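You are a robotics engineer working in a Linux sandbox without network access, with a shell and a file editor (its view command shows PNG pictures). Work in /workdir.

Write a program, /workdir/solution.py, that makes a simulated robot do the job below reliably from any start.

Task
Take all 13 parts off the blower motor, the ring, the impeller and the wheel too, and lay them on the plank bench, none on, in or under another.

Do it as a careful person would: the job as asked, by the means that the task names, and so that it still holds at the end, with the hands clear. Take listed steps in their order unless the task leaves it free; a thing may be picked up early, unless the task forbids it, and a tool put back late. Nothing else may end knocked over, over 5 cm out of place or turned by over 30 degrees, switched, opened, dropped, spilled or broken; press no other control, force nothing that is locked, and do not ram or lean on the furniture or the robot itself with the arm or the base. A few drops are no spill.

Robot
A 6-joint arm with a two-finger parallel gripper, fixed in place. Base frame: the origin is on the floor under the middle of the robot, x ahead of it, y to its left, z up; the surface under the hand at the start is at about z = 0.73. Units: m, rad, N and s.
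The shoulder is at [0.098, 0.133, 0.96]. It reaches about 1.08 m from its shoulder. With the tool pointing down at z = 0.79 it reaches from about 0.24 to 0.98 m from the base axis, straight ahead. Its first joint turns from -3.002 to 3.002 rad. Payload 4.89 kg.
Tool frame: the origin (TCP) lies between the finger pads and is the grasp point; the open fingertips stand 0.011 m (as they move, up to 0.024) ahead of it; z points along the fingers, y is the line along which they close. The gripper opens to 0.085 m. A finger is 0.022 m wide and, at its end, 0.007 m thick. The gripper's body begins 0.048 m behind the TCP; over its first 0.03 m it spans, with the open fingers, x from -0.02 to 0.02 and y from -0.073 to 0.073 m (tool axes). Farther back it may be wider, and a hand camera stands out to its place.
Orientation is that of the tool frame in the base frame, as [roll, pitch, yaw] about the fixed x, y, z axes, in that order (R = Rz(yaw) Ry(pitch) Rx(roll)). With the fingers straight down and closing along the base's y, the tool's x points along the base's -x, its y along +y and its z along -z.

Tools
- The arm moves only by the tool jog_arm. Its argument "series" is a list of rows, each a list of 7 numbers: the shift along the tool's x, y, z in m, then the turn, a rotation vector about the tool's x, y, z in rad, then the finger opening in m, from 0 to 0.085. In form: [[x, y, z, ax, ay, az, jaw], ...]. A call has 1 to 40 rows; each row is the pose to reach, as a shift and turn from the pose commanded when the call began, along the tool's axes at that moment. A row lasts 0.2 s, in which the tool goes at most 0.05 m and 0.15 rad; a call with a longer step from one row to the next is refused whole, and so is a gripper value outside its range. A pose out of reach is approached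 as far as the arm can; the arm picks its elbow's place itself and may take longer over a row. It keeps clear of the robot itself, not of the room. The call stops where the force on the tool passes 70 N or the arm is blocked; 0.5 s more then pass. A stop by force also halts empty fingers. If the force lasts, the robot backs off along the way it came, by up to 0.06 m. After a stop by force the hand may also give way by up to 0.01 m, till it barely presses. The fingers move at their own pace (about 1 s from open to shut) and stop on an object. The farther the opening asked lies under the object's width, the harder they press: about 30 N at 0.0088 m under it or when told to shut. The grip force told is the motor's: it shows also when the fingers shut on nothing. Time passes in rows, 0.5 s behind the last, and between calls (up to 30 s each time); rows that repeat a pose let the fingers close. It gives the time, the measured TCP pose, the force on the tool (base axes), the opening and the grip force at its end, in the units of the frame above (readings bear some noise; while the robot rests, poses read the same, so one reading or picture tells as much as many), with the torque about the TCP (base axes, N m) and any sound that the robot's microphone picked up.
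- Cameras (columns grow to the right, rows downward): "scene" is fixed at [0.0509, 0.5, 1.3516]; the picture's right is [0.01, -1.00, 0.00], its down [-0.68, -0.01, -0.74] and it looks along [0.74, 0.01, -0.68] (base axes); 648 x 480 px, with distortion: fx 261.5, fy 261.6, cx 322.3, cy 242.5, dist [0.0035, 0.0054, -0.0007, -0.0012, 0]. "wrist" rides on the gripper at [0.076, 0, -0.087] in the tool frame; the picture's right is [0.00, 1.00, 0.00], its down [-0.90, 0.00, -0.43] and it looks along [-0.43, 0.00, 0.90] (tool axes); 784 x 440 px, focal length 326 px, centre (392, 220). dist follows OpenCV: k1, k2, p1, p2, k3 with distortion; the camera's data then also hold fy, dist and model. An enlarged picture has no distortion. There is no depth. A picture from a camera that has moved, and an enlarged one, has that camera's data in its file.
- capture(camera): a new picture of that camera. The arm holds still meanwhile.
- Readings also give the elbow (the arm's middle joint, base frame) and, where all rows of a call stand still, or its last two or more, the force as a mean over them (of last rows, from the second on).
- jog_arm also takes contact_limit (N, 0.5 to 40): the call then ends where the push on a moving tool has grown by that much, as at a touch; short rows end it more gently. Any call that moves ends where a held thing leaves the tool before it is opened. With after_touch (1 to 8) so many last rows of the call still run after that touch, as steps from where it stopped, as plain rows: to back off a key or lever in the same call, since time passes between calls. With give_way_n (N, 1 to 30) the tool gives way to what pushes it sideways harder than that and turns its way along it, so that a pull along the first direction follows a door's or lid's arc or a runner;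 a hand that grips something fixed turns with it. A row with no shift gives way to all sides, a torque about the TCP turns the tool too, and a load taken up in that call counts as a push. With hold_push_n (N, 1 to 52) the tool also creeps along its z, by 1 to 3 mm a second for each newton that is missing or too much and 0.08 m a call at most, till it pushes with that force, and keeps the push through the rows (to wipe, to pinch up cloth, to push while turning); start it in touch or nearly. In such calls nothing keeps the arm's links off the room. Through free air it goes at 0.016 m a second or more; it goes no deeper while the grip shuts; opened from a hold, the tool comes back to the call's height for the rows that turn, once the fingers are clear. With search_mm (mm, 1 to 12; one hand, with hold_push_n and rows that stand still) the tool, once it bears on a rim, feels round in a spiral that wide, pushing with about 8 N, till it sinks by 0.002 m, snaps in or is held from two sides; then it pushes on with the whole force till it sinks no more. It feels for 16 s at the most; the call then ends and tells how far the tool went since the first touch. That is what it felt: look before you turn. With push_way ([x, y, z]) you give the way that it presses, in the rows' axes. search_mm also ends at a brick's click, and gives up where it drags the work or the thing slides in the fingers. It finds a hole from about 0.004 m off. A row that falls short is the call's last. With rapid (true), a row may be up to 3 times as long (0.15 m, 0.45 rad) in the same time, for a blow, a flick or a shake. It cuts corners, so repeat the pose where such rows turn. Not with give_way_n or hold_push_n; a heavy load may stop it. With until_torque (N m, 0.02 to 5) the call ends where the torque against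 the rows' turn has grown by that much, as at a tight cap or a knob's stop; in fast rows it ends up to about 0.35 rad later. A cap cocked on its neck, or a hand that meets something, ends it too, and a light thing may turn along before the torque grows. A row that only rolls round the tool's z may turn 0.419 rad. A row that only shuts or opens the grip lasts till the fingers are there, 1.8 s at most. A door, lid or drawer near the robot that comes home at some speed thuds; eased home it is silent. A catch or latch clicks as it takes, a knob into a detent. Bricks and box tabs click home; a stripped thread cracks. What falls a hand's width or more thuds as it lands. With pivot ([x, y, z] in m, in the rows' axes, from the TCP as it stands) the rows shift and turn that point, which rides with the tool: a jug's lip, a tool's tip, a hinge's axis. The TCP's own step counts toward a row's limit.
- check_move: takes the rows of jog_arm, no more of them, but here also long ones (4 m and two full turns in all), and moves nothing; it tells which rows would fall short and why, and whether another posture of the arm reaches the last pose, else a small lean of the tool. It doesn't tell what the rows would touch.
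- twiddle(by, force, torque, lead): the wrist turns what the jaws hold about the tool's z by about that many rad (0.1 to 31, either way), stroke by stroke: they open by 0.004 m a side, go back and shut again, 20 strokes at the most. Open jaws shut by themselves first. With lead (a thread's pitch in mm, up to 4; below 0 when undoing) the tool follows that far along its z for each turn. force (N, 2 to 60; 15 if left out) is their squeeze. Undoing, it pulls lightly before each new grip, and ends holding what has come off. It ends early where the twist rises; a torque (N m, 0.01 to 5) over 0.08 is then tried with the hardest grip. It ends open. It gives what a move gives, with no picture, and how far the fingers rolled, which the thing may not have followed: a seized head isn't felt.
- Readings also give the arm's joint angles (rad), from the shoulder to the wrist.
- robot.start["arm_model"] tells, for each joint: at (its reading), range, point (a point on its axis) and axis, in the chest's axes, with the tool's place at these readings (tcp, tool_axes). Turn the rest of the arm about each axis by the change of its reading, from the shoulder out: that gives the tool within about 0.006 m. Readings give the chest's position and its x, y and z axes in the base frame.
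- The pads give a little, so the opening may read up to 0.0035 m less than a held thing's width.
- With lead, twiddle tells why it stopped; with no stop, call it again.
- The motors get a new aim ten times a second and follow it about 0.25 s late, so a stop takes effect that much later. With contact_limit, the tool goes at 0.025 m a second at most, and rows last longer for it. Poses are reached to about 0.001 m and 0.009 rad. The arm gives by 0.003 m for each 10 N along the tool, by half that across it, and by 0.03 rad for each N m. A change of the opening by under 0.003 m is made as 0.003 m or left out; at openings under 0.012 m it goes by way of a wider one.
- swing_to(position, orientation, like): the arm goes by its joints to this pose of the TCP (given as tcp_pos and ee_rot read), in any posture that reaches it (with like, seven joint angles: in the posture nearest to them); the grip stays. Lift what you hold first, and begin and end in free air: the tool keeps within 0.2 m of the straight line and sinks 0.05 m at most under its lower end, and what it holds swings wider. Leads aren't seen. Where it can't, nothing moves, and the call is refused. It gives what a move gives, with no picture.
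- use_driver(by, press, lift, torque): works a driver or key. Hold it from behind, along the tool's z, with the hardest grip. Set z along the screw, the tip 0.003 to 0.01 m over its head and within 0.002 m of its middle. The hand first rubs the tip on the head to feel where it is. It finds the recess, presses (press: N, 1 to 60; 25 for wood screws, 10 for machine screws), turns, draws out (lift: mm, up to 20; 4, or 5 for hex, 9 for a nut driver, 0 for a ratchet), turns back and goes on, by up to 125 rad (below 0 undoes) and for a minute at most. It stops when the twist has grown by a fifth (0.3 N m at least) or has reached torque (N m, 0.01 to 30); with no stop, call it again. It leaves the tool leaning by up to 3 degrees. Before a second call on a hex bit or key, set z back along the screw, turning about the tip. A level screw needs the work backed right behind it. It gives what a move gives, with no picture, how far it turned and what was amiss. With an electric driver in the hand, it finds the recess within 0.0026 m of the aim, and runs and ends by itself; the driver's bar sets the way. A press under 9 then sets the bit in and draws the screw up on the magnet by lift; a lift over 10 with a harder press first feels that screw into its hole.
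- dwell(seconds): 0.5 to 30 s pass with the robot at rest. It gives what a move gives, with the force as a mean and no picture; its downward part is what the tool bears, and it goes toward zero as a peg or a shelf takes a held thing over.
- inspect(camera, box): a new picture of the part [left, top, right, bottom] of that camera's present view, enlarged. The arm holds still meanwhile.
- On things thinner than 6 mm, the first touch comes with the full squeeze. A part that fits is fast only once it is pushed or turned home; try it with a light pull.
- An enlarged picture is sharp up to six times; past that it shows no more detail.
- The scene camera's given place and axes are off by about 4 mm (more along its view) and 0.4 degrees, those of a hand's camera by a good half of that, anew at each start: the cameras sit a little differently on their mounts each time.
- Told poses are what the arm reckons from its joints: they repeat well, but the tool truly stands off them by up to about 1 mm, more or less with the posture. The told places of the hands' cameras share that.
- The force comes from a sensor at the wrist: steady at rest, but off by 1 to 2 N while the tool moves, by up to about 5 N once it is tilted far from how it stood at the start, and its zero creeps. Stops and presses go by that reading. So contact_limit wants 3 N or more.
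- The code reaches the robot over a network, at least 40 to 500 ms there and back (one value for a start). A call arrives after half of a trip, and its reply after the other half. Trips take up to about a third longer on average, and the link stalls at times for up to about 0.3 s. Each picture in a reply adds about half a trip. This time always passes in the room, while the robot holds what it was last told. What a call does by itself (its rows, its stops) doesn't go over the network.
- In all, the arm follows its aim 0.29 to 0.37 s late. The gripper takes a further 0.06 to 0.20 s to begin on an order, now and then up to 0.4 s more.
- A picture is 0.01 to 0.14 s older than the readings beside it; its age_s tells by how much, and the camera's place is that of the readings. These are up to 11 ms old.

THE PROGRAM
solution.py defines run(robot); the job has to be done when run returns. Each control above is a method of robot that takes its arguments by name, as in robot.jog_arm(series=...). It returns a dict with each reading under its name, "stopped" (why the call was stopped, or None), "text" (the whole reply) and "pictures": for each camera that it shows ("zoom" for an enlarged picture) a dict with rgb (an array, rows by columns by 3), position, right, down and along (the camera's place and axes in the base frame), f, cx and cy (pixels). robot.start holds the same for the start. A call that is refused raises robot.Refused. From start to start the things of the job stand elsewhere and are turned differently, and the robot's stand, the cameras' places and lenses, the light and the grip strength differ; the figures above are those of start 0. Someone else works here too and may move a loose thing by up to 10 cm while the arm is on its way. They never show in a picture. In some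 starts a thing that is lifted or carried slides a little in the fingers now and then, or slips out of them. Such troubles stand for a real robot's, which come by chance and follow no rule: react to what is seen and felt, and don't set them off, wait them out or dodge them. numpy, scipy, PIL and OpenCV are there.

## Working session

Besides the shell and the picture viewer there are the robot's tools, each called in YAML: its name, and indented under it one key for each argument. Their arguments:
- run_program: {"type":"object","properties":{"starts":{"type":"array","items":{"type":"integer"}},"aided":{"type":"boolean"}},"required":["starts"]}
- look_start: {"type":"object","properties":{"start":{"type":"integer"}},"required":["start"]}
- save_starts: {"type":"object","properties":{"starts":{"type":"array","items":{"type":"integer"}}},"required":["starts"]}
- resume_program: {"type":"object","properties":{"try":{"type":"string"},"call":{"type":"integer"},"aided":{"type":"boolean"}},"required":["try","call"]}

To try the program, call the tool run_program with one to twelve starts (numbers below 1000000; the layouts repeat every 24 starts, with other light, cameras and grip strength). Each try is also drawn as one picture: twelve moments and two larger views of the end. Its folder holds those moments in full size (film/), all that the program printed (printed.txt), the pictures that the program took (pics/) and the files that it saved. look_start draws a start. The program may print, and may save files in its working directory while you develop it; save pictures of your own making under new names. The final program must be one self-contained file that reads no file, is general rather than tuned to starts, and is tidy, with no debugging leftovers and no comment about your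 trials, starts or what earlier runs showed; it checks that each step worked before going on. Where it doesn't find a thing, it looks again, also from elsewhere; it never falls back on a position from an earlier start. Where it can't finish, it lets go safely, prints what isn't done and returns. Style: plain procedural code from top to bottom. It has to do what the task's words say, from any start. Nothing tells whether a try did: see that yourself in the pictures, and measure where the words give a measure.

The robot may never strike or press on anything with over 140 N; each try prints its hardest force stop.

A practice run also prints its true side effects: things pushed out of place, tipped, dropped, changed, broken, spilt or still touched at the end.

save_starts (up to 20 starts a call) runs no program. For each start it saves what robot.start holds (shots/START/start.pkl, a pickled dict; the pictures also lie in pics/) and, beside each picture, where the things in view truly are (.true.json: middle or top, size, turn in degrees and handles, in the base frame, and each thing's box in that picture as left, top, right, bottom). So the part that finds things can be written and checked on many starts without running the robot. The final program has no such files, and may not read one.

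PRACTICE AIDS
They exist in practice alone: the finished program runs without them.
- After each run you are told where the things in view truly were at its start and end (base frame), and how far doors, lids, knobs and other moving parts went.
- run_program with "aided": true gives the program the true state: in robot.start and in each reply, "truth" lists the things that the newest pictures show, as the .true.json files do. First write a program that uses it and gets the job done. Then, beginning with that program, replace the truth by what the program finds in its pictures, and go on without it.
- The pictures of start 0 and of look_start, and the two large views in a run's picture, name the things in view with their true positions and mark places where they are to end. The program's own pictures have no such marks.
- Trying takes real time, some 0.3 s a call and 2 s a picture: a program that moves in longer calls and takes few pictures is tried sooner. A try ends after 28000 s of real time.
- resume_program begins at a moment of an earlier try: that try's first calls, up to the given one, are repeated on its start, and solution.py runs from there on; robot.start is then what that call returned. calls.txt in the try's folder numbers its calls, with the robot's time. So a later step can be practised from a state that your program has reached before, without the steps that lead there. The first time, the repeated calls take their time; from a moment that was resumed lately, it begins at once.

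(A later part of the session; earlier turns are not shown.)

```bash
cd /workdir; ls; ls dev runs; cat dev/p1_core.py
```

```text
dev
mont.py
pics
runs
shots
solution.py
start0
summ.py
dev:
base.py
cam.py
e1.py
e2.py
e3.py
e4.py
e5.py
e6.py
e7.py
fit.py
fit2.py
p1_core.py
t1.py

runs:
002_start1
004_start9
005_start9
006_start9
007_start9
008_start9
009_start9
010_start9
011_start0
011_start1
011_start10
011_start11
011_start13
011_start14
011_start15
011_start19
011_start2
011_start5
011_start6
011_start8
"""Takes the 13 parts off the blower motor and lays them apart on the bench.

Places on the motor are given in its own frame: the origin lies on the bench top under the shaft,
x points away from the side with the capacitor and the connector, y toward the capacitor, z up.
"""
from types import SimpleNamespace

import cv2
import numpy as np
from scipy import ndimage
from scipy.optimize import minimize
from scipy.spatial.transform import Rotation

BENCH_GUESS = 0.73
OPEN = 0.085
EYE = np.array([0.076, 0.0, -0.087])         # the wrist camera in the tool frame
SHOULDER_OFFSET = 0.133                      # the arm's plane passes this far left of the base axis
REACH = (0.33, 0.93)                         # radii at which parts are laid down
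SHAFT_TOP = 0.167
QUARTER = np.pi / 2

# The open fingers in the wrist picture (left one; the right one is its mirror image).
FINGER_OUTLINE = np.array([(240, 256), (299, 256), (299, 320), (268, 420), (392, 420), (392, 440),
                           (0, 440), (0, 415), (55, 358), (140, 340), (215, 275)])
CLOSE_BOX = [182, 20, 602, 256]              # the part of the wrist picture that is free of fingers
CLOSE_LEAN = 0.2                             # with this lean, that part looks straight down


# ---------------------------------------------------------------- moving the arm

def spin(angle):
    return Rotation.from_euler("z", angle).as_matrix()


def hand_axes(yaw, lean=0.0):
    """Fingers down, closing across the heading yaw; a positive lean swings them to the camera's side."""
    return spin(yaw) @ np.diag([-1.0, 1.0, -1.0]) @ Rotation.from_euler("y", lean).as_matrix()


def heading(axes):
    return np.arctan2(-axes[0, 1], axes[1, 1])


def wrap(angle, period=2 * np.pi):
    return (angle + period / 2) % period - period / 2


def bearing(point):
    return np.arctan2(point[1], point[0])


def neutral_yaw(point):
    """The heading at which the last joint stands in the middle of its range."""
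    return bearing(point) - np.arcsin(SHOULDER_OFFSET / max(np.hypot(point[0], point[1]), 0.3))


def easy_yaw(yaw, point):
    """Of the two headings that close the fingers along the same line, the one nearer to neutral."""
    neutral = neutral_yaw(point)
    return neutral + wrap(yaw - neutral, np.pi)


def tip_ahead(opening):
    """How far the fingertips stand ahead of the TCP; the fingers swing on links 57.5 mm long."""
    return np.sqrt(0.0575 ** 2 - (0.037 - (OPEN - opening) / 2) ** 2) - 0.033


def turn_between(a, b):
    return Rotation.from_matrix(a.T @ b).as_rotvec()


def read(job, reply):
    job.at = np.array(reply["tcp_pos"], float)
    job.at_axes = Rotation.from_euler("xyz", reply["ee_rot"]).as_matrix()
    job.width = reply["grip_width"]
    job.force = np.array(reply["wrist_force"], float)


def leg(job, path, to=None, axes=None, jaw=None, step=0.045, turn=0.14, wait=0):
    """Extends a path, a list of (position, axes, opening), by a straight piece. None keeps a value."""
    start, start_axes, start_jaw = path[-1] if path else job.aim
    end = start if to is None else np.array([a if b is None else b for a, b in zip(start, to)], float)
    swing = np.zeros(3) if axes is None else turn_between(start_axes, axes)
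    count = int(np.ceil(max(1, np.linalg.norm(end - start) / step, np.linalg.norm(swing) / turn)))
    for share in np.arange(1, count + 1) / count:
        path.append((start + share * (end - start), start_axes @ Rotation.from_rotvec(share * swing).as_matrix(),
                     start_jaw if jaw is None else jaw))
    path.extend([path[-1]] * wait)
    return path


def aim_after_stop(job, path):
    """The commanded pose after a stop: the point of the path at which the tool stands."""
    best, least = (job.at, job.at_axes, path[-1][2]), 0.003
    for (a, a_axes, _), (b, b_axes, jaw) in zip(path, path[1:]):
        share = np.clip((job.at - a) @ (b - a) / max((b - a) @ (b - a), 1e-12), 0, 1)
        point = a + share * (b - a)
        axes = a_axes @ Rotation.from_rotvec(share * turn_between(a_axes, b_axes)).as_matrix()
        miss = np.linalg.norm(point - job.at) + 0.1 * np.linalg.norm(turn_between(axes, job.at_axes))
        if miss < least:
            best, least = (point, axes, jaw), miss
    return best


def follow(job, path, **limits):
    """Runs a path and tells whether the arm got to its end.

    Rows count from the commanded pose, which is not told. job.aim keeps it, and is drawn toward
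    the readings whenever the tool stands free.
    """
    for first in range(0, len(path), 40):
        piece = path[first:first + 40]
        start, start_axes, _ = job.aim
        rows = [[*map(float, start_axes.T @ (point - start)), *map(float, turn_between(start_axes, axes)), float(jaw)]
                for point, axes, jaw in piece]
        reply = job.robot.jog_arm(series=rows, **limits)
        read(job, reply)
        if reply["stopped"] or "out of reach" in reply["text"]:
            job.aim, job.readings = aim_after_stop(job, [job.aim] + piece), 2
            return False
        point, axes, jaw = piece[-1]
        if np.linalg.norm(job.force - job.idle_force) < 1.5:
            job.readings = min(job.readings + 1, 6)
            point = point + (job.at - point) / job.readings
            axes = axes @ Rotation.from_rotvec(turn_between(axes, job.at_axes) / job.readings).as_matrix()
        job.aim = (point, axes, jaw)
    return True


def move(job, to=None, axes=None, jaw=None, step=0.045, wait=0, **limits):
    return follow(job, leg(job, [], to, axes, jaw, step, wait=wait), **limits)


def travel(job, to, axes, jaw=None):
    """Goes up, across above everything, and down to a pose. Turns go by way of the neutral heading."""
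    start, start_axes, _ = job.aim
    height = max(job.safe_z, min(start[2], to[2]))
    path = leg(job, [], [None, None, height]) if start[2] < height - 0.001 else []
    over = np.array([to[0], to[1], max(height, to[2])])
    yaw_from = neutral_yaw(start) + wrap(heading(start_axes) - neutral_yaw(start))
    yaw_to = neutral_yaw(to) + wrap(heading(axes) - neutral_yaw(to))
    if abs(yaw_to - yaw_from) > 2.5:
        middle = (over + (path[-1][0] if path else start)) / 2
        leg(job, path, middle, hand_axes((yaw_from + yaw_to) / 2), jaw)
    leg(job, path, over, axes, jaw, wait=1)
    if to[2] < over[2] - 0.001:
        leg(job, path, to, step=0.035, wait=1)
    arrived = follow(job, path)
    if arrived:
        job.idle_force = job.force
    return arrived


def feel_down(job, z, limit=3.0, step=0.002):
    """Lowers the tool to z and tells whether it touched something on the way."""
    return not move(job, [None, None, z], step=step, contact_limit=limit)


# ---------------------------------------------------------------- pictures

def look_from(job, eye, axes, box=None):
    """Brings the wrist camera to eye and takes a picture, with the camera's place corrected."""
    travel(job, np.asarray(eye) - axes @ EYE, axes, OPEN)
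    if box is None:
        picture = dict(job.robot.capture(camera="wrist")["pictures"]["wrist"])
    else:
        picture = dict(job.robot.inspect(camera="wrist", box=box)["pictures"]["zoom"])
    picture["position"] = np.array(picture["position"], float) + job.at_axes @ job.eye_error
    picture["tool_axes"] = job.at_axes
    picture["log"] = np.log(picture["rgb"].astype(np.float32) + 8)
    picture["clear"] = np.ones(picture["rgb"].shape[:2], np.float32)
    if box is None:
        mirrored = FINGER_OUTLINE * (-1, 1) + (784, 0)
        cv2.fillPoly(picture["clear"], [FINGER_OUTLINE.astype(np.int32), mirrored.astype(np.int32)], 0.0)
    return picture


def project(picture, points):
    rays = np.asarray(points) - picture["position"]
    depth = np.maximum(rays @ picture["along"], 1e-3)
    return (np.float32(picture["cx"] + picture["f"] * (rays @ picture["right"]) / depth),
            np.float32(picture["cy"] + picture["f"] * (rays @ picture["down"]) / depth))


def sample(picture, image, points):
    """The values of an image of that picture at a 2-D array of points in the room."""
    return cv2.remap(image, *project(picture, points), cv2.INTER_LINEAR, borderMode=cv2.BORDER_CONSTANT)


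def blur(image, sigma):
    return cv2.GaussianBlur(image, (0, 0), sigma)


def level_grid(centre, half, cell, z):
    steps = np.arange(-half, half + cell / 2, cell)
    x, y = np.meshgrid(centre[0] + steps, centre[1] + steps, indexing="ij")
    return np.dstack([x, y, np.full_like(x, z)])


def ring_mean(image, cell, inner, outer):
    reach = int(np.ceil(outer / cell))
    radius = np.hypot(*np.mgrid[-reach:reach + 1, -reach:reach + 1]) * cell
    kernel = np.float32((radius >= inner) & (radius <= outer))
    return cv2.filter2D(image, -1, kernel / kernel.sum())


# ---------------------------------------------------------------- finding the motor

def circle_edge(x, y, z, radius, count):
    angles = np.arange(count) * 2 * np.pi / count
    normals = np.c_[np.cos(angles), np.sin(angles), np.zeros(count)]
    return np.c_[np.array([x, y, z]) + radius * normals, normals]


# Edges that show from above, as rows of point and normal.
AXIS_EDGES = np.vstack([circle_edge(0, 0, 0.165, 0.0169, 64), circle_edge(0, 0, SHAFT_TOP, 0.002, 12)])
SIDE_EDGES = np.vstack([circle_edge(-0.034, 0.062, 0.0772, 0.011, 32), circle_edge(-0.034, 0.062, 0.0762, 0.013, 24),
                        circle_edge(0, 0.0393, 0.119, 0.0044, 20), circle_edge(0, -0.0393, 0.119, 0.0044, 20),
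                        *[circle_edge(-0.036, y, 0.0567, 0.0031, 10) for y in (-0.053, -0.062, -0.071)]])


def wheel_candidates(picture):
    """Places where a rust-red disc sits on a grey one at the wheel's height, the likeliest first."""
    cell = 0.002
    grid = level_grid(picture["position"], 0.6, cell, BENCH_GUESS + 0.165)
    redness = picture["log"][..., 0] - picture["log"][..., 1]
    seen = ndimage.minimum_filter(sample(picture, picture["clear"], grid), 21) > 0.99
    top = sample(picture, redness, grid)
    around = ndimage.median_filter(top[::4, ::4], 21)
    around = cv2.resize(around, top.shape[::-1])
    disc = ring_mean(top, cell, 0.005, 0.014)
    below = sample(picture, redness, grid - (0, 0, 0.027))
    greyness = ring_mean(np.maximum(around - below, 0), cell, 0.018, 0.027)
    score = np.where(seen, np.minimum(disc - around, greyness), 0)
    peaks = np.argwhere((score == ndimage.maximum_filter(score, 31)) & (score > 0.04))
    return [grid[i, j] for i, j in sorted(peaks, key=lambda peak: -score[tuple(peak)])[:2]]


def edge_scores(picture, image, edges, poses, gap):
    """How well the edges show for each motor pose (x, y, z, yaw)."""
    poses = np.atleast_2d(poses)
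    turns = Rotation.from_euler("z", poses[:, 3:]).as_matrix().reshape(-1, 3, 3)
    points = np.einsum("pij,ej->pei", turns, edges[:, :3]) + poses[:, None, :3]
    normals = np.einsum("pij,ej->pei", turns, edges[:, 3:]) * gap
    change = sample(picture, image, points + normals) - sample(picture, image, points - normals)
    light = change.mean(-1)
    colour = ((change - light[..., None]) ** 2).sum(-1)
    return np.minimum((light ** 2 + 6 * colour) ** 0.25, 1.0).mean(-1)


def fit_motor(picture, guess):
    """The motor's pose (x, y, z, yaw) in a close picture from above, and the worse of its edges' scores."""
    rough = blur(picture["log"], 2.5)
    places = level_grid(guess, 0.025, 0.001, BENCH_GUESS).reshape(-1, 3)
    poses = np.c_[places, np.zeros(len(places))]
    pose = poses[np.argmax(edge_scores(picture, rough, AXIS_EDGES, poses, 0.001))]
    poses = np.array([pose + (0, 0, rise, yaw) for rise in np.arange(-0.012, 0.013, 0.004)
                      for yaw in np.arange(-np.pi, np.pi, 0.01)])
    pose = poses[np.argmax(edge_scores(picture, rough, SIDE_EDGES, poses, 0.001))]
    edges = np.vstack([AXIS_EDGES, SIDE_EDGES])
    unit = np.array([0.001, 0.001, 0.002, 0.01])
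    for image, gap in ((rough, 0.001), (blur(picture["log"], 1.1), 0.0004)):
        found = minimize(lambda v: -edge_scores(picture, image, edges, pose + v * unit, gap)[0], np.zeros(4),
                         method="Nelder-Mead", options={"initial_simplex": np.eye(5, 4, -1), "xatol": 0.02})
        pose = pose + found.x * unit
    return pose, min(edge_scores(picture, image, part, pose, gap)[0] for part in (AXIS_EDGES, SIDE_EDGES))


def locate_motor(job, guess):
    """Fits the motor from two opposite headings, which also tells how the camera sits, and feels its height."""
    poses, axes = [], []
    for side in (-QUARTER, QUARTER):
        eye = (guess[0], guess[1], BENCH_GUESS + 0.37)
        picture = look_from(job, eye, hand_axes(bearing(guess) + side, CLOSE_LEAN), CLOSE_BOX)
        pose, score = fit_motor(picture, guess)
        if score < 0.5:
            return False
        poses.append(pose)
        axes.append(picture["tool_axes"])
        guess = pose[:2]
    if np.linalg.norm(poses[0][:3] - poses[1][:3]) > 0.02 or abs(wrap(poses[0][3] - poses[1][3])) > 0.05:
        return False
    centre = (poses[0][:3] + poses[1][:3]) / 2
    top = centre[2] + SHAFT_TOP + tip_ahead(0.0)
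    travel(job, [centre[0], centre[1], top + 0.015], hand_axes(neutral_yaw(centre) + QUARTER), 0.0)
    if not feel_down(job, top - 0.015, step=0.001):
        return False
    centre[2] = job.at[2] - tip_ahead(0.0) - SHAFT_TOP
    job.origin, job.yaw = centre, poses[0][3] + wrap(poses[1][3] - poses[0][3]) / 2
    job.eye_error = np.mean([turn.T @ (centre - pose[:3]) for turn, pose in zip(axes, poses)], axis=0)
    return True


def find_motor(job):
    for radius in (0.63, 0.42):
        for angle in (0.55, 0.0, -0.55, 1.1, -1.1):
            eye = (radius * np.cos(angle), radius * np.sin(angle), BENCH_GUESS + 0.54)
            for guess in wheel_candidates(look_from(job, eye, hand_axes(angle, -0.15))):
                if REACH[0] < np.hypot(guess[0], guess[1]) < 0.98 and locate_motor(job, guess):
                    return True
    return False


def in_room(job, point):
    """A point of the motor's frame in the base frame."""
    return np.asarray(point, float) @ spin(job.yaw).T + job.origin


def new_job(robot):
    job = SimpleNamespace(robot=robot, readings=1, eye_error=np.zeros(3), safe_z=BENCH_GUESS + 0.23)
    read(job, robot.start)
    job.aim = (job.at, job.at_axes, min(job.width, OPEN))
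    job.idle_force = job.force
    return job
```

```bash
cd /workdir; cat dev/base.py; cat dev/cam.py; cat dev/t1.py; cat mont.py; cat summ.py
```

```text
import numpy as np, cv2, pickle, time
from scipy.spatial.transform import Rotation as Rot

S = {}

def measured(r):
    return np.array(r['tcp_pos'], float), Rot.from_euler('xyz', r['ee_rot']).as_matrix()

def begin(robot):
    r = robot.start
    if 'tcp_pos' not in r: r = robot.dwell(seconds=0.5)
    S['p'], S['R'] = measured(r)
    S['jaw'] = min(0.085, r['grip_width']); S['n'] = 1
    return r

def down(yaw=0.0, lean=0.0):
    R0 = np.diag([-1.0, 1.0, -1.0])
    return Rot.from_euler('z', yaw).as_matrix() @ R0 @ Rot.from_euler('y', lean).as_matrix()

def send(robot, poses, **kw):
    for i in range(0, len(poses), 40):
        part = poses[i:i + 40]
        p0, R0 = S['p'], S['R']
        rows = [[*(R0.T @ (p - p0)).tolist(), *Rot.from_matrix(R0.T @ R).as_rotvec().tolist(), float(w)] for p, R, w in part]
        r = robot.jog_arm(series=rows, **kw)
        pm, Rm = measured(r)
        S['m'] = pm
        if r['stopped'] or 'out of reach' in r['text']:
            line = [(p0, R0, S['jaw'])] + part
            best = None
            for (a, Ra, wa), (b, Rb, wb) in zip(line, line[1:]):
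                t = np.clip((pm - a) @ (b - a) / max((b - a) @ (b - a), 1e-12), 0, 1)
                q = a + t * (b - a)
                Rq = Ra @ Rot.from_rotvec(t * Rot.from_matrix(Ra.T @ Rb).as_rotvec()).as_matrix()
                e = np.linalg.norm(q - pm) + 0.05 * Rot.from_matrix(Rq.T @ Rm).magnitude()
                if best is None or e < best[0]: best = (e, q, Rq, wb)
            if best[0] < 0.003: S['p'], S['R'], S['jaw'] = best[1:]
            else: S['p'], S['R'], S['jaw'] = pm, Rm, best[3]; S['n'] = 1
            return r
        S['p'], S['R'], S['jaw'] = part[-1]
        S['e'] = (np.round(1000 * (pm - S['p']), 1), np.round(1000 * Rot.from_matrix(Rm @ S['R'].T).as_rotvec(), 0))
        if np.linalg.norm(r['wrist_force']) < 1.5:
            S['n'] = min(S['n'] + 1, 8)
            g = 1 / S['n']
            S['p'] = S['p'] + g * (pm - S['p'])
            S['R'] = Rot.from_rotvec(g * Rot.from_matrix(Rm @ S['R'].T).as_rotvec()).as_matrix() @ S['R']
    return r

def leg(poses, p=None, R=None, w=None, step=0.045, turn=0.14, hold=0):
    a, Ra, wa = poses[-1] if poses else (S['p'], S['R'], S['jaw'])
    p = a if p is None else np.array([x if y is None else y for x, y in zip(a, p)], float)
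    R = Ra if R is None else R
    w = wa if w is None else w
    v = Rot.from_matrix(Ra.T @ R).as_rotvec()
    n = int(max(1, np.ceil(np.linalg.norm(p - a) / step), np.ceil(np.linalg.norm(v) / turn)))
    poses += [(a + (p - a) * k / n, Ra @ Rot.from_rotvec(v * k / n).as_matrix(), w) for k in range(1, n + 1)]
    poses += [poses[-1]] * hold
    return poses

def go(robot, p=None, R=None, w=None, step=0.045, turn=0.14, hold=0, **kw):
    return send(robot, leg([], p, R, w, step, turn, hold), **kw)

def show(tag, r):
    print('---', tag, '|', r['text'].replace('\n', ' | '))

def brief(tag, r):
    print(tag, 't', r['time_s'], 'p', r['tcp_pos'], 'e', *S.get('e', ()), 'F', r['wrist_force'], 'T', r['wrist_torque'], 'w', r['grip_width'], 'gf', r['grip_force'], (r['stopped'] or '')[:70], r.get('sound', ''))
    return r

def look_pose(target, dist, yaw, pitch):
    lean = np.radians(pitch) - np.radians(64.5)
    R = down(yaw, lean)
    along = R @ np.array([-0.4305, 0, 0.9026])
    cam = np.asarray(target) - along * dist
    return cam - R @ np.array([0.076, 0, -0.087]), R

def tip_ahead(w):
    return 0.011 + np.sqrt(0.0575**2 - (0.037 - (0.085 - w) / 2)**2) - 0.044

def things(r, key=''):
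    return [(n['name'], n.get('centre'), n.get('size'), n.get('yaw'), n.get('foot_top_z'), n.get('tilt')) for n in r.get('truth', []) if key in n['name'] and 'bench' not in n['name']]

def travel(robot, p, R, w=None, z=0.97):
    z = max(z, p[2])
    P = leg([], [None, None, max(z, S['p'][2])])
    leg(P, [p[0], p[1], z], R, w)
    leg(P, p, step=0.03, hold=1)
    return send(robot, P)

def peek(robot, target, yaw=0, pitch=90, dist=0.2, half=110):
    p, R = look_pose(target, dist, yaw, pitch)
    travel(robot, p, R, 0.085)
    r = robot.inspect(camera='wrist', box=[392 - half, 220 - int(half * .56), 392 + half, 220 + int(half * .56)])
    print('SEE', things(r))
    return r

def pull_off(robot, xy, ztip, width, yaw, lift, spot, zfoot, opening=None, zup=1.0):
    R = down(yaw)
    opening = min(0.085, width + 0.02) if opening is None else opening
    z = ztip + tip_ahead(width)
    brief('down', travel(robot, [xy[0], xy[1], z], R, opening))
    brief('grip', go(robot, w=0.0))
    for dz in lift:
        brief('lift %.3f' % dz, go(robot, [xy[0], xy[1], z + dz], R, step=0.004, hold=1))
    brief('up', go(robot, [xy[0], xy[1], max(zup, z + lift[-1])], R, hold=2))
    r = robot.capture(camera='wrist')
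    print('SEE', things(r))
    travel(robot, [spot[0], spot[1], z - zfoot + 0.73 + 0.02], R, z=S['p'][2])
    brief('touch', go(robot, [spot[0], spot[1], z - zfoot + 0.73 - 0.005], R, step=0.002, contact_limit=4))
    brief('open', go(robot, w=opening))
    go(robot, [spot[0], spot[1], 0.97], R)
import json, cv2, numpy as np
def load(path):
    d = json.load(open(path.replace('.png', '.json')))
    d = {k: (np.array(v) if isinstance(v, list) else v) for k, v in d.items()}
    d['rgb'] = cv2.imread(path)[:, :, ::-1].copy()
    return d
def project(pic, P):
    d = np.asarray(P, float) - pic['position']
    z = d @ pic['along']
    return np.stack([pic['cx'] + pic['f'] * (d @ pic['right']) / z, pic['cy'] + pic['f'] * (d @ pic['down']) / z], -1)
def ortho(pic, c, z, half, res):
    n = int(2 * half / res)
    g = (np.arange(n) - n / 2) * res
    X, Y = np.meshgrid(c[0] + g, c[1] + g, indexing='ij')
    uv = project(pic, np.stack([X, Y, np.full_like(X, z)], -1)).astype(np.float32)
    return cv2.remap(pic['rgb'], uv[..., 0], uv[..., 1], cv2.INTER_LINEAR)
import sys,time; sys.path.insert(0,'/workdir/dev')
from cam import load
from p1_core import *
from fit import M
def prep(p,zoom):
    p['log']=np.log(p['rgb'].astype(np.float32)+8); p['clear']=np.ones(p['rgb'].shape[:2],np.float32)
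    if not zoom: cv2.fillPoly(p['clear'],[FINGER_OUTLINE.astype(np.int32),(FINGER_OUTLINE*(-1,1)+(784,0)).astype(np.int32)],0.)
    return p
if __name__=='__main__':
  for s,m in M.items():
    t=time.time()
    c=wheel_candidates(prep(load(f'/workdir/runs/011_start{s}/pics/002_wrist.png'),0))
    t1=time.time()
    pose,sc=fit_motor(prep(load(f'/workdir/runs/011_start{s}/pics/009_zoom.png'),1),np.array(m)+[0.012,-0.009])
    _,bad=fit_motor(prep(load(f'/workdir/runs/011_start{s}/pics/009_zoom.png'),1),np.array(m)+[0.06,-0.05])
    print(s,[np.round(1000*(k[:2]-m)).tolist() for k in c],np.round(1000*(pose-[*m,.73,0]),1),round(sc,2),round(bad,2),round(t1-t,1),round(time.time()-t1,1))
import sys,cv2,numpy as np
out=sys.argv[1]; cols=int(sys.argv[2]); sc=float(sys.argv[3]); fs=sys.argv[4:]
ims=[cv2.imread(f) for f in fs]
h=int(max(i.shape[0] for i in ims)*sc); w=int(max(i.shape[1] for i in ims)*sc)
o=[]
for i,f in zip(ims,fs):
    i=cv2.resize(i,None,fx=sc,fy=sc,interpolation=cv2.INTER_AREA if sc<1 else cv2.INTER_CUBIC)[:h,:w]
    c=np.zeros((h,w,3),np.uint8); c[:i.shape[0],:i.shape[1]]=i
    cv2.putText(c,f.replace('runs/','').replace('pics/','').replace('.png','')[-32:],(4,14),0,0.45,(0,255,255),1)
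    o.append(c)
while len(o)%cols:o.append(o[0]*0)
cv2.imwrite(out,np.vstack([np.hstack(o[r:r+cols]) for r in range(0,len(o),cols)]))
import json,pickle,numpy as np,os
names={}
for s in range(32):
    if not os.path.exists(f'shots/{s}'): continue
    d=pickle.load(open(f'shots/{s}/start.pkl','rb'))
    T={}
    for c in ('scene','wrist'):
        for t in json.load(open(f'shots/{s}/pics/000_{c}.true.json'))['things']: T[t['name']]=t
    m=np.array(T['round stator']['centre']) if 'round stator' in T else None
    sd=T.get('cross screwdriver')
    print(s,'tcp',np.round(d['tcp_pos'],2),np.round(d['ee_rot'],2),'motor',m,T['round stator']['yaw'] if m is not None else '', 'bench',T['plank bench']['top'],T['plank bench']['yaw'],'drv',(np.round(np.array(sd['centre'])-m,3),sd['yaw']) if sd else None)
    for n,t in T.items():
        if n not in('plank bench','cross screwdriver'):
            names.setdefault(n,set()).add((tuple(np.round(np.array(t['centre'])-m,3).tolist()),tuple(t['size']),t['yaw']))
for n in names: print(n,names[n])
```

```bash
cd /workdir; ls runs/011_start0/pics runs/010_start9/pics runs/010_start9; cat runs/011_start0/calls.txt | cut -c1-160; cat dev/e7.py; cat dev/e6.py; python summ.py | cut -c1-220 | head -40
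```

```text
runs/010_start9:
calls.txt
film
film.png
pics
printed.txt
solution.py

runs/010_start9/pics:
294_zoom.json
294_zoom.png
303_wrist.json
303_wrist.png
310_zoom.json
310_zoom.png
319_wrist.json
319_wrist.png
326_zoom.json
326_zoom.png
336_wrist.json
336_wrist.png
339_wrist.json
339_wrist.png
340_zoom.json
340_zoom.png
344_wrist.json
344_wrist.png
346_wrist.json
346_wrist.png
348_zoom.json
348_zoom.png
350_zoom.json
350_zoom.png
360_wrist.json
360_wrist.png
367_zoom.json
367_zoom.png
369_zoom.json
369_zoom.png

runs/011_start0/pics:
000_scene.json
000_scene.png
000_wrist.json
000_wrist.png
002_wrist.json
002_wrist.png
006_zoom.json
006_zoom.png
009_zoom.json
009_zoom.png
1 3.0 s jog_arm
2 3.4 s capture
3 6.9 s jog_arm
4 10.7 s jog_arm
5 11.1 s inspect
6 17.2 s jog_arm
7 17.6 s inspect
def cam_pose(eye, yaw, lean):
    R = down(yaw, lean)
    return np.asarray(eye) - R @ np.array([0.076, 0, -0.087]), R

def run(robot):
    r = begin(robot)
    m = np.array([t for t in r['truth'] if 'stator' in t['name']][0]['centre'])
    for az in (0.4,):
        p, R = cam_pose([0.55 * np.cos(az), 0.55 * np.sin(az), 1.27], az, 0.2)
        r = travel(robot, p, R, 0.085); print('out of reach' in r['text'])
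        robot.capture(camera='wrist')
    az = np.arctan2(m[1], m[0])
    travel(robot, [m[0], m[1], 1.0], down(az))
    for yaw in (az - np.pi / 2, az + np.pi / 2):
        p, R = cam_pose([m[0], m[1], 1.06], yaw, 0.3)
        send(robot, leg(leg([], R=down(az)), p, R, hold=1))
        r = robot.inspect(camera='wrist', box=[392 - 200, 180 - 112, 392 + 200, 180 + 112])
        print('out of reach' in r['text'], r.get('joint angles'))
def run(robot):
    begin(robot)
    m = np.array([0.68, 0.3, 0])
    pull_off(robot, m, 0.8295, 0.052, np.pi/2, [0.002, 0.006, 0.012, 0.03, 0.08], (0.8, 0.45), 0.825, 0.07)
    peek(robot, m + [0, 0, 0.83], pitch=35, half=90)
    pull_off(robot, m, 0.833, 0.022, np.pi/2, [0.002, 0.006, 0.012, 0.03, 0.07], (0.8, 0.35), 0.837, 0.036)
    peek(robot, m + [0, 0, 0.83], pitch=50, half=90)
    R = down(0, -0.7)
    z = 0.86
    tip = np.array([m[0], m[1], z])
    p = tip - R[:, 2] * 0.01
    travel(robot, p + [0, 0, 0.06], R, 0.03)
    brief('at', go(robot, p, step=0.02, hold=1))
    brief('grip', go(robot, w=0))
    for dz in [0.002, 0.006, 0.012, 0.03, 0.07, 0.12]:
        brief('lift %.3f' % dz, go(robot, p + [0, 0, dz], R, step=0.004, hold=1))
    print('SEE', things(robot.capture(camera='wrist')))
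    R2 = down(0, np.pi / 2 - 0.7)
    travel(robot, [0.5, 0.6, 0.97], R2)
    robot.capture(camera='wrist'); robot.inspect(camera='scene', box=[200, 100, 500, 320])
    travel(robot, [0.5, 0.6, 0.785], R2)
    brief('touch', go(robot, [0.5, 0.6, 0.74], step=0.002, contact_limit=4))
    go(robot, w=0.04)
    print('SEE', things(robot.capture(camera='wrist')))
    go(robot, [0.5, 0.6, 0.85])
    print('SEE', things(robot.capture(camera='wrist')))
    peek(robot, [0.5, 0.6, 0.74], pitch=80, half=180)
    peek(robot, m + [0, 0, 0.80], pitch=88, half=90)
    pull_off(robot, m, 0.80, 0.058, np.pi/2, [0.002, 0.006, 0.012, 0.03, 0.07], (0.8, 0.2), 0.785, 0.08)
    peek(robot, m + [0, 0, 0.78], pitch=88, half=110)
    peek(robot, m + [0, 0, 0.78], pitch=45, half=110)
0 tcp [ 0.55 -0.    1.04] [-3.14  0.    3.14] motor [0.68  0.55  0.805] -90.0 bench [0.65, 0.06, 0.73] -90.0 drv (array([ 0.   , -0.362, -0.06 ]), 78.0)
1 tcp [ 0.56 -0.02  1.12] [-3.14  0.    3.14] motor [0.78  0.4   0.805] -90.0 bench [0.75, -0.09, 0.73] -90.0 drv (array([-0.154, -0.188, -0.06 ]), 88.0)
2 tcp [0.34 0.48 1.04] [-3.14  0.    3.14] motor [0.73  0.5   0.805] -90.0 bench [0.7, 0.01, 0.73] -90.0 drv None
3 tcp [ 0.63 -0.15  1.03] [ 3.14  0.   -3.14] motor [0.68  0.45  0.805] -90.0 bench [0.65, -0.04, 0.73] -90.0 drv (array([-0.046, -0.304, -0.06 ]), 114.0)
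4 tcp [0.6  0.14 1.1 ] [-3.14  0.   -3.14] motor [0.73  0.4   0.805] -90.0 bench [0.7, -0.09, 0.73] -90.0 drv (array([ 0.009, -0.247, -0.06 ]), 102.0)
5 tcp [0.56 0.21 1.07] [-3.14  0.   -3.14] motor [0.63  0.45  0.805] -90.0 bench [0.6, -0.04, 0.73] -90.0 drv (array([-0.051, -0.272, -0.06 ]), 117.0)
6 tcp [0.12 0.47 1.05] [ 3.14  0.   -3.14] motor [0.63  0.45  0.805] -90.0 bench [0.6, -0.04, 0.73] -90.0 drv None
7 tcp [ 0.6  -0.07  1.13] [-3.14  0.    3.14] motor [0.68  0.45  0.805] -90.0 bench [0.65, -0.04, 0.73] -90.0 drv None
8 tcp [ 0.56 -0.06  1.13] [-3.14  0.   -3.14] motor [0.73  0.45  0.805] -90.0 bench [0.7, -0.04, 0.73] -90.0 drv None
9 tcp [0.47 0.19 1.07] [-3.14  0.    3.14] motor [0.68  0.3   0.805] -90.0 bench [0.65, -0.19, 0.73] -90.0 drv (array([-0.039, -0.322, -0.06 ]), 78.0)
10 tcp [0.35 0.32 1.13] [3.14 0.   3.14] motor [0.63  0.5   0.805] -90.0 bench [0.6, 0.01, 0.73] -90.0 drv None
11 tcp [0.55 0.27 1.04] [ 3.14  0.   -3.14] motor [0.63  0.45  0.805] -90.0 bench [0.6, -0.04, 0.73] -90.0 drv (array([ 0.006, -0.382, -0.06 ]), 122.0)
12 tcp [0.31 0.45 1.04] [3.14 0.   3.14] motor [0.68  0.5   0.805] -90.0 bench [0.65, 0.01, 0.73] -90.0 drv None
13 tcp [0.59 0.21 1.06] [-3.14  0.    3.14] motor [ 0.73  -0.05   0.805] -90.0 bench [0.7, -0.54, 0.73] -90.0 drv None
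14 tcp [0.2  0.45 1.05] [ 3.14  0.   -3.14] motor [0.73  0.55  0.805] -90.0 bench [0.7, 0.06, 0.73] -90.0 drv None
15 tcp [ 0.56 -0.06  1.08] [-3.14  0.    3.14] motor [0.63  0.4   0.805] -90.0 bench [0.6, -0.09, 0.73] -90.0 drv (array([-0.107, -0.216, -0.06 ]), 121.0)
16 tcp [ 0.59 -0.08  1.05] [ 3.14  0.   -3.14] motor [0.73  0.55  0.805] -90.0 bench [0.7, 0.06, 0.73] -90.0 drv None
17 tcp [0.4  0.45 1.03] [ 3.14 -0.    3.14] motor [0.73  0.45  0.805] -90.0 bench [0.7, -0.04, 0.73] -90.0 drv None
18 tcp [0.62 0.1  1.11] [ 3.14  0.   -3.14] motor [0.73  0.55  0.805] -90.0 bench [0.7, 0.06, 0.73] -90.0 drv (array([-0.05 , -0.304, -0.06 ]), 120.0)
19 tcp [0.17 0.6  1.1 ] [ 3.14  0.   -3.14] motor [0.73  0.5   0.805] -90.0 bench [0.7, 0.01, 0.73] -90.0 drv None
20 tcp [0.58 0.29 1.04] [-3.14  0.   -3.14] motor [0.63  0.45  0.805] -90.0 bench [0.6, -0.04, 0.73] -90.0 drv (array([-0.023, -0.253, -0.06 ]), 126.0)
21 tcp [0.45 0.21 1.09] [ 3.14  0.   -3.14] motor [0.63  0.45  0.805] -90.0 bench [0.6, -0.04, 0.73] -90.0 drv (array([-0.102, -0.245, -0.06 ]), 111.0)
22 tcp [0.3  0.33 1.1 ] [-3.14  0.    3.14] motor [0.68  0.45  0.805] -90.0 bench [0.65, -0.04, 0.73] -90.0 drv None
23 tcp [0.53 0.16 1.13] [3.14 0.   3.14] motor [0.63  0.5   0.805] -90.0 bench [0.6, 0.01, 0.73] -90.0 drv (array([ 0.002, -0.312, -0.06 ]), 67.0)
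24 tcp [0.56 0.04 1.04] [ 3.14  0.   -3.14] motor [0.68  0.55  0.805] -90.0 bench [0.65, 0.06, 0.73] -90.0 drv (array([ 0.   , -0.362, -0.06 ]), 78.0)
25 tcp [0.64 0.08 1.09] [ 3.14  0.   -3.14] motor [0.78  0.4   0.805] -90.0 bench [0.75, -0.09, 0.73] -90.0 drv (array([-0.154, -0.188, -0.06 ]), 88.0)
26 tcp [0.42 0.26 1.07] [-3.14  0.    3.14] motor [0.73  0.5   0.805] -90.0 bench [0.7, 0.01, 0.73] -90.0 drv (array([-0.119, -0.228, -0.06 ]), 73.0)
27 tcp [0.42 0.45 1.08] [-3.14  0.   -3.14] motor [0.68  0.45  0.805] -90.0 bench [0.65, -0.04, 0.73] -90.0 drv None
28 tcp [0.46 0.35 1.1 ] [ 3.14  0.   -3.14] motor [0.73  0.4   0.805] -90.0 bench [0.7, -0.09, 0.73] -90.0 drv None
29 tcp [0.62 0.04 1.06] [-3.14  0.   -3.14] motor [0.63  0.45  0.805] -90.0 bench [0.6, -0.04, 0.73] -90.0 drv (array([-0.051, -0.272, -0.06 ]), 117.0)
30 tcp [0.35 0.52 1.1 ] [-3.14  0.    3.14] motor [0.63  0.45  0.805] -90.0 bench [0.6, -0.04, 0.73] -90.0 drv None
31 tcp [0.56 0.3  1.03] [ 3.14  0.   -3.14] motor [0.68  0.45  0.805] -90.0 bench [0.65, -0.04, 0.73] -90.0 drv (array([-0.155, -0.237, -0.06 ]), 70.0)
burnt wire ring {((0.0, 0.0, -0.028), (0.047, 0.047, 0.013), -90.0)}
round stator {((0.0, 0.0, 0.0), (0.058, 0.058, 0.04), -90.0)}
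aluminium end bell {((0.0, 0.0, 0.036), (0.095, 0.062, 0.032), -90.0)}
black impeller {((0.0, 0.0, 0.067), (0.056, 0.056, 0.014), -90.0)}
rusty belt wheel {((0.0, 0.0, 0.082), (0.034, 0.034, 0.016), -90.0)}
old white capacitor {((-0.034, 0.062, -0.018), (0.026, 0.026, 0.044), -90.0)}
beige connector block {((-0.036, -0.062, -0.029), (0.03, 0.018, 0.022), -90.0)}
bell screw {((0.0, -0.039, 0.037), (0.011, 0.011, 0.015), -90.0), ((0.0, -0.04, 0.037), (0.011, 0.011, 0.015), -90.0), ((0.0, 0.04, 0.037), (0.011, 0.011, 0.015), -90.0)}
```

View /workdir/start0/pics/000_scene.png

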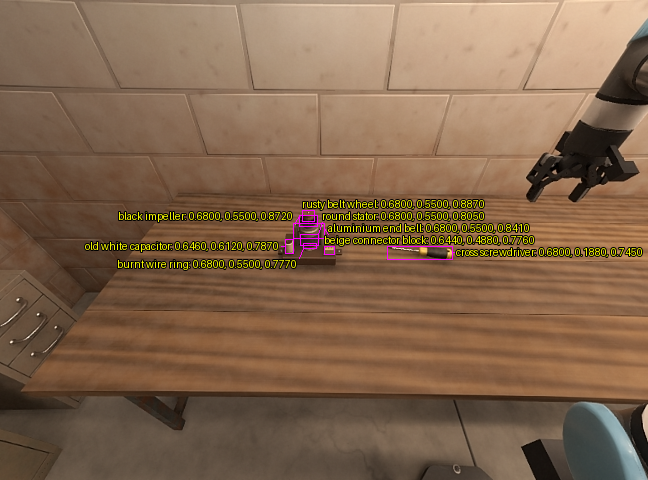

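```bash
cd /workdir; python mont.py pics/a.png 2 1.0 runs/011_start0/pics/002_wrist.png runs/011_start0/pics/009_zoom.png runs/010_start9/pics/360_wrist.png runs/010_start9/pics/369_zoom.png runs/010_start9/pics/346_wrist.png runs/010_start9/pics/348_zoom.png
```

```text
(no output)
```

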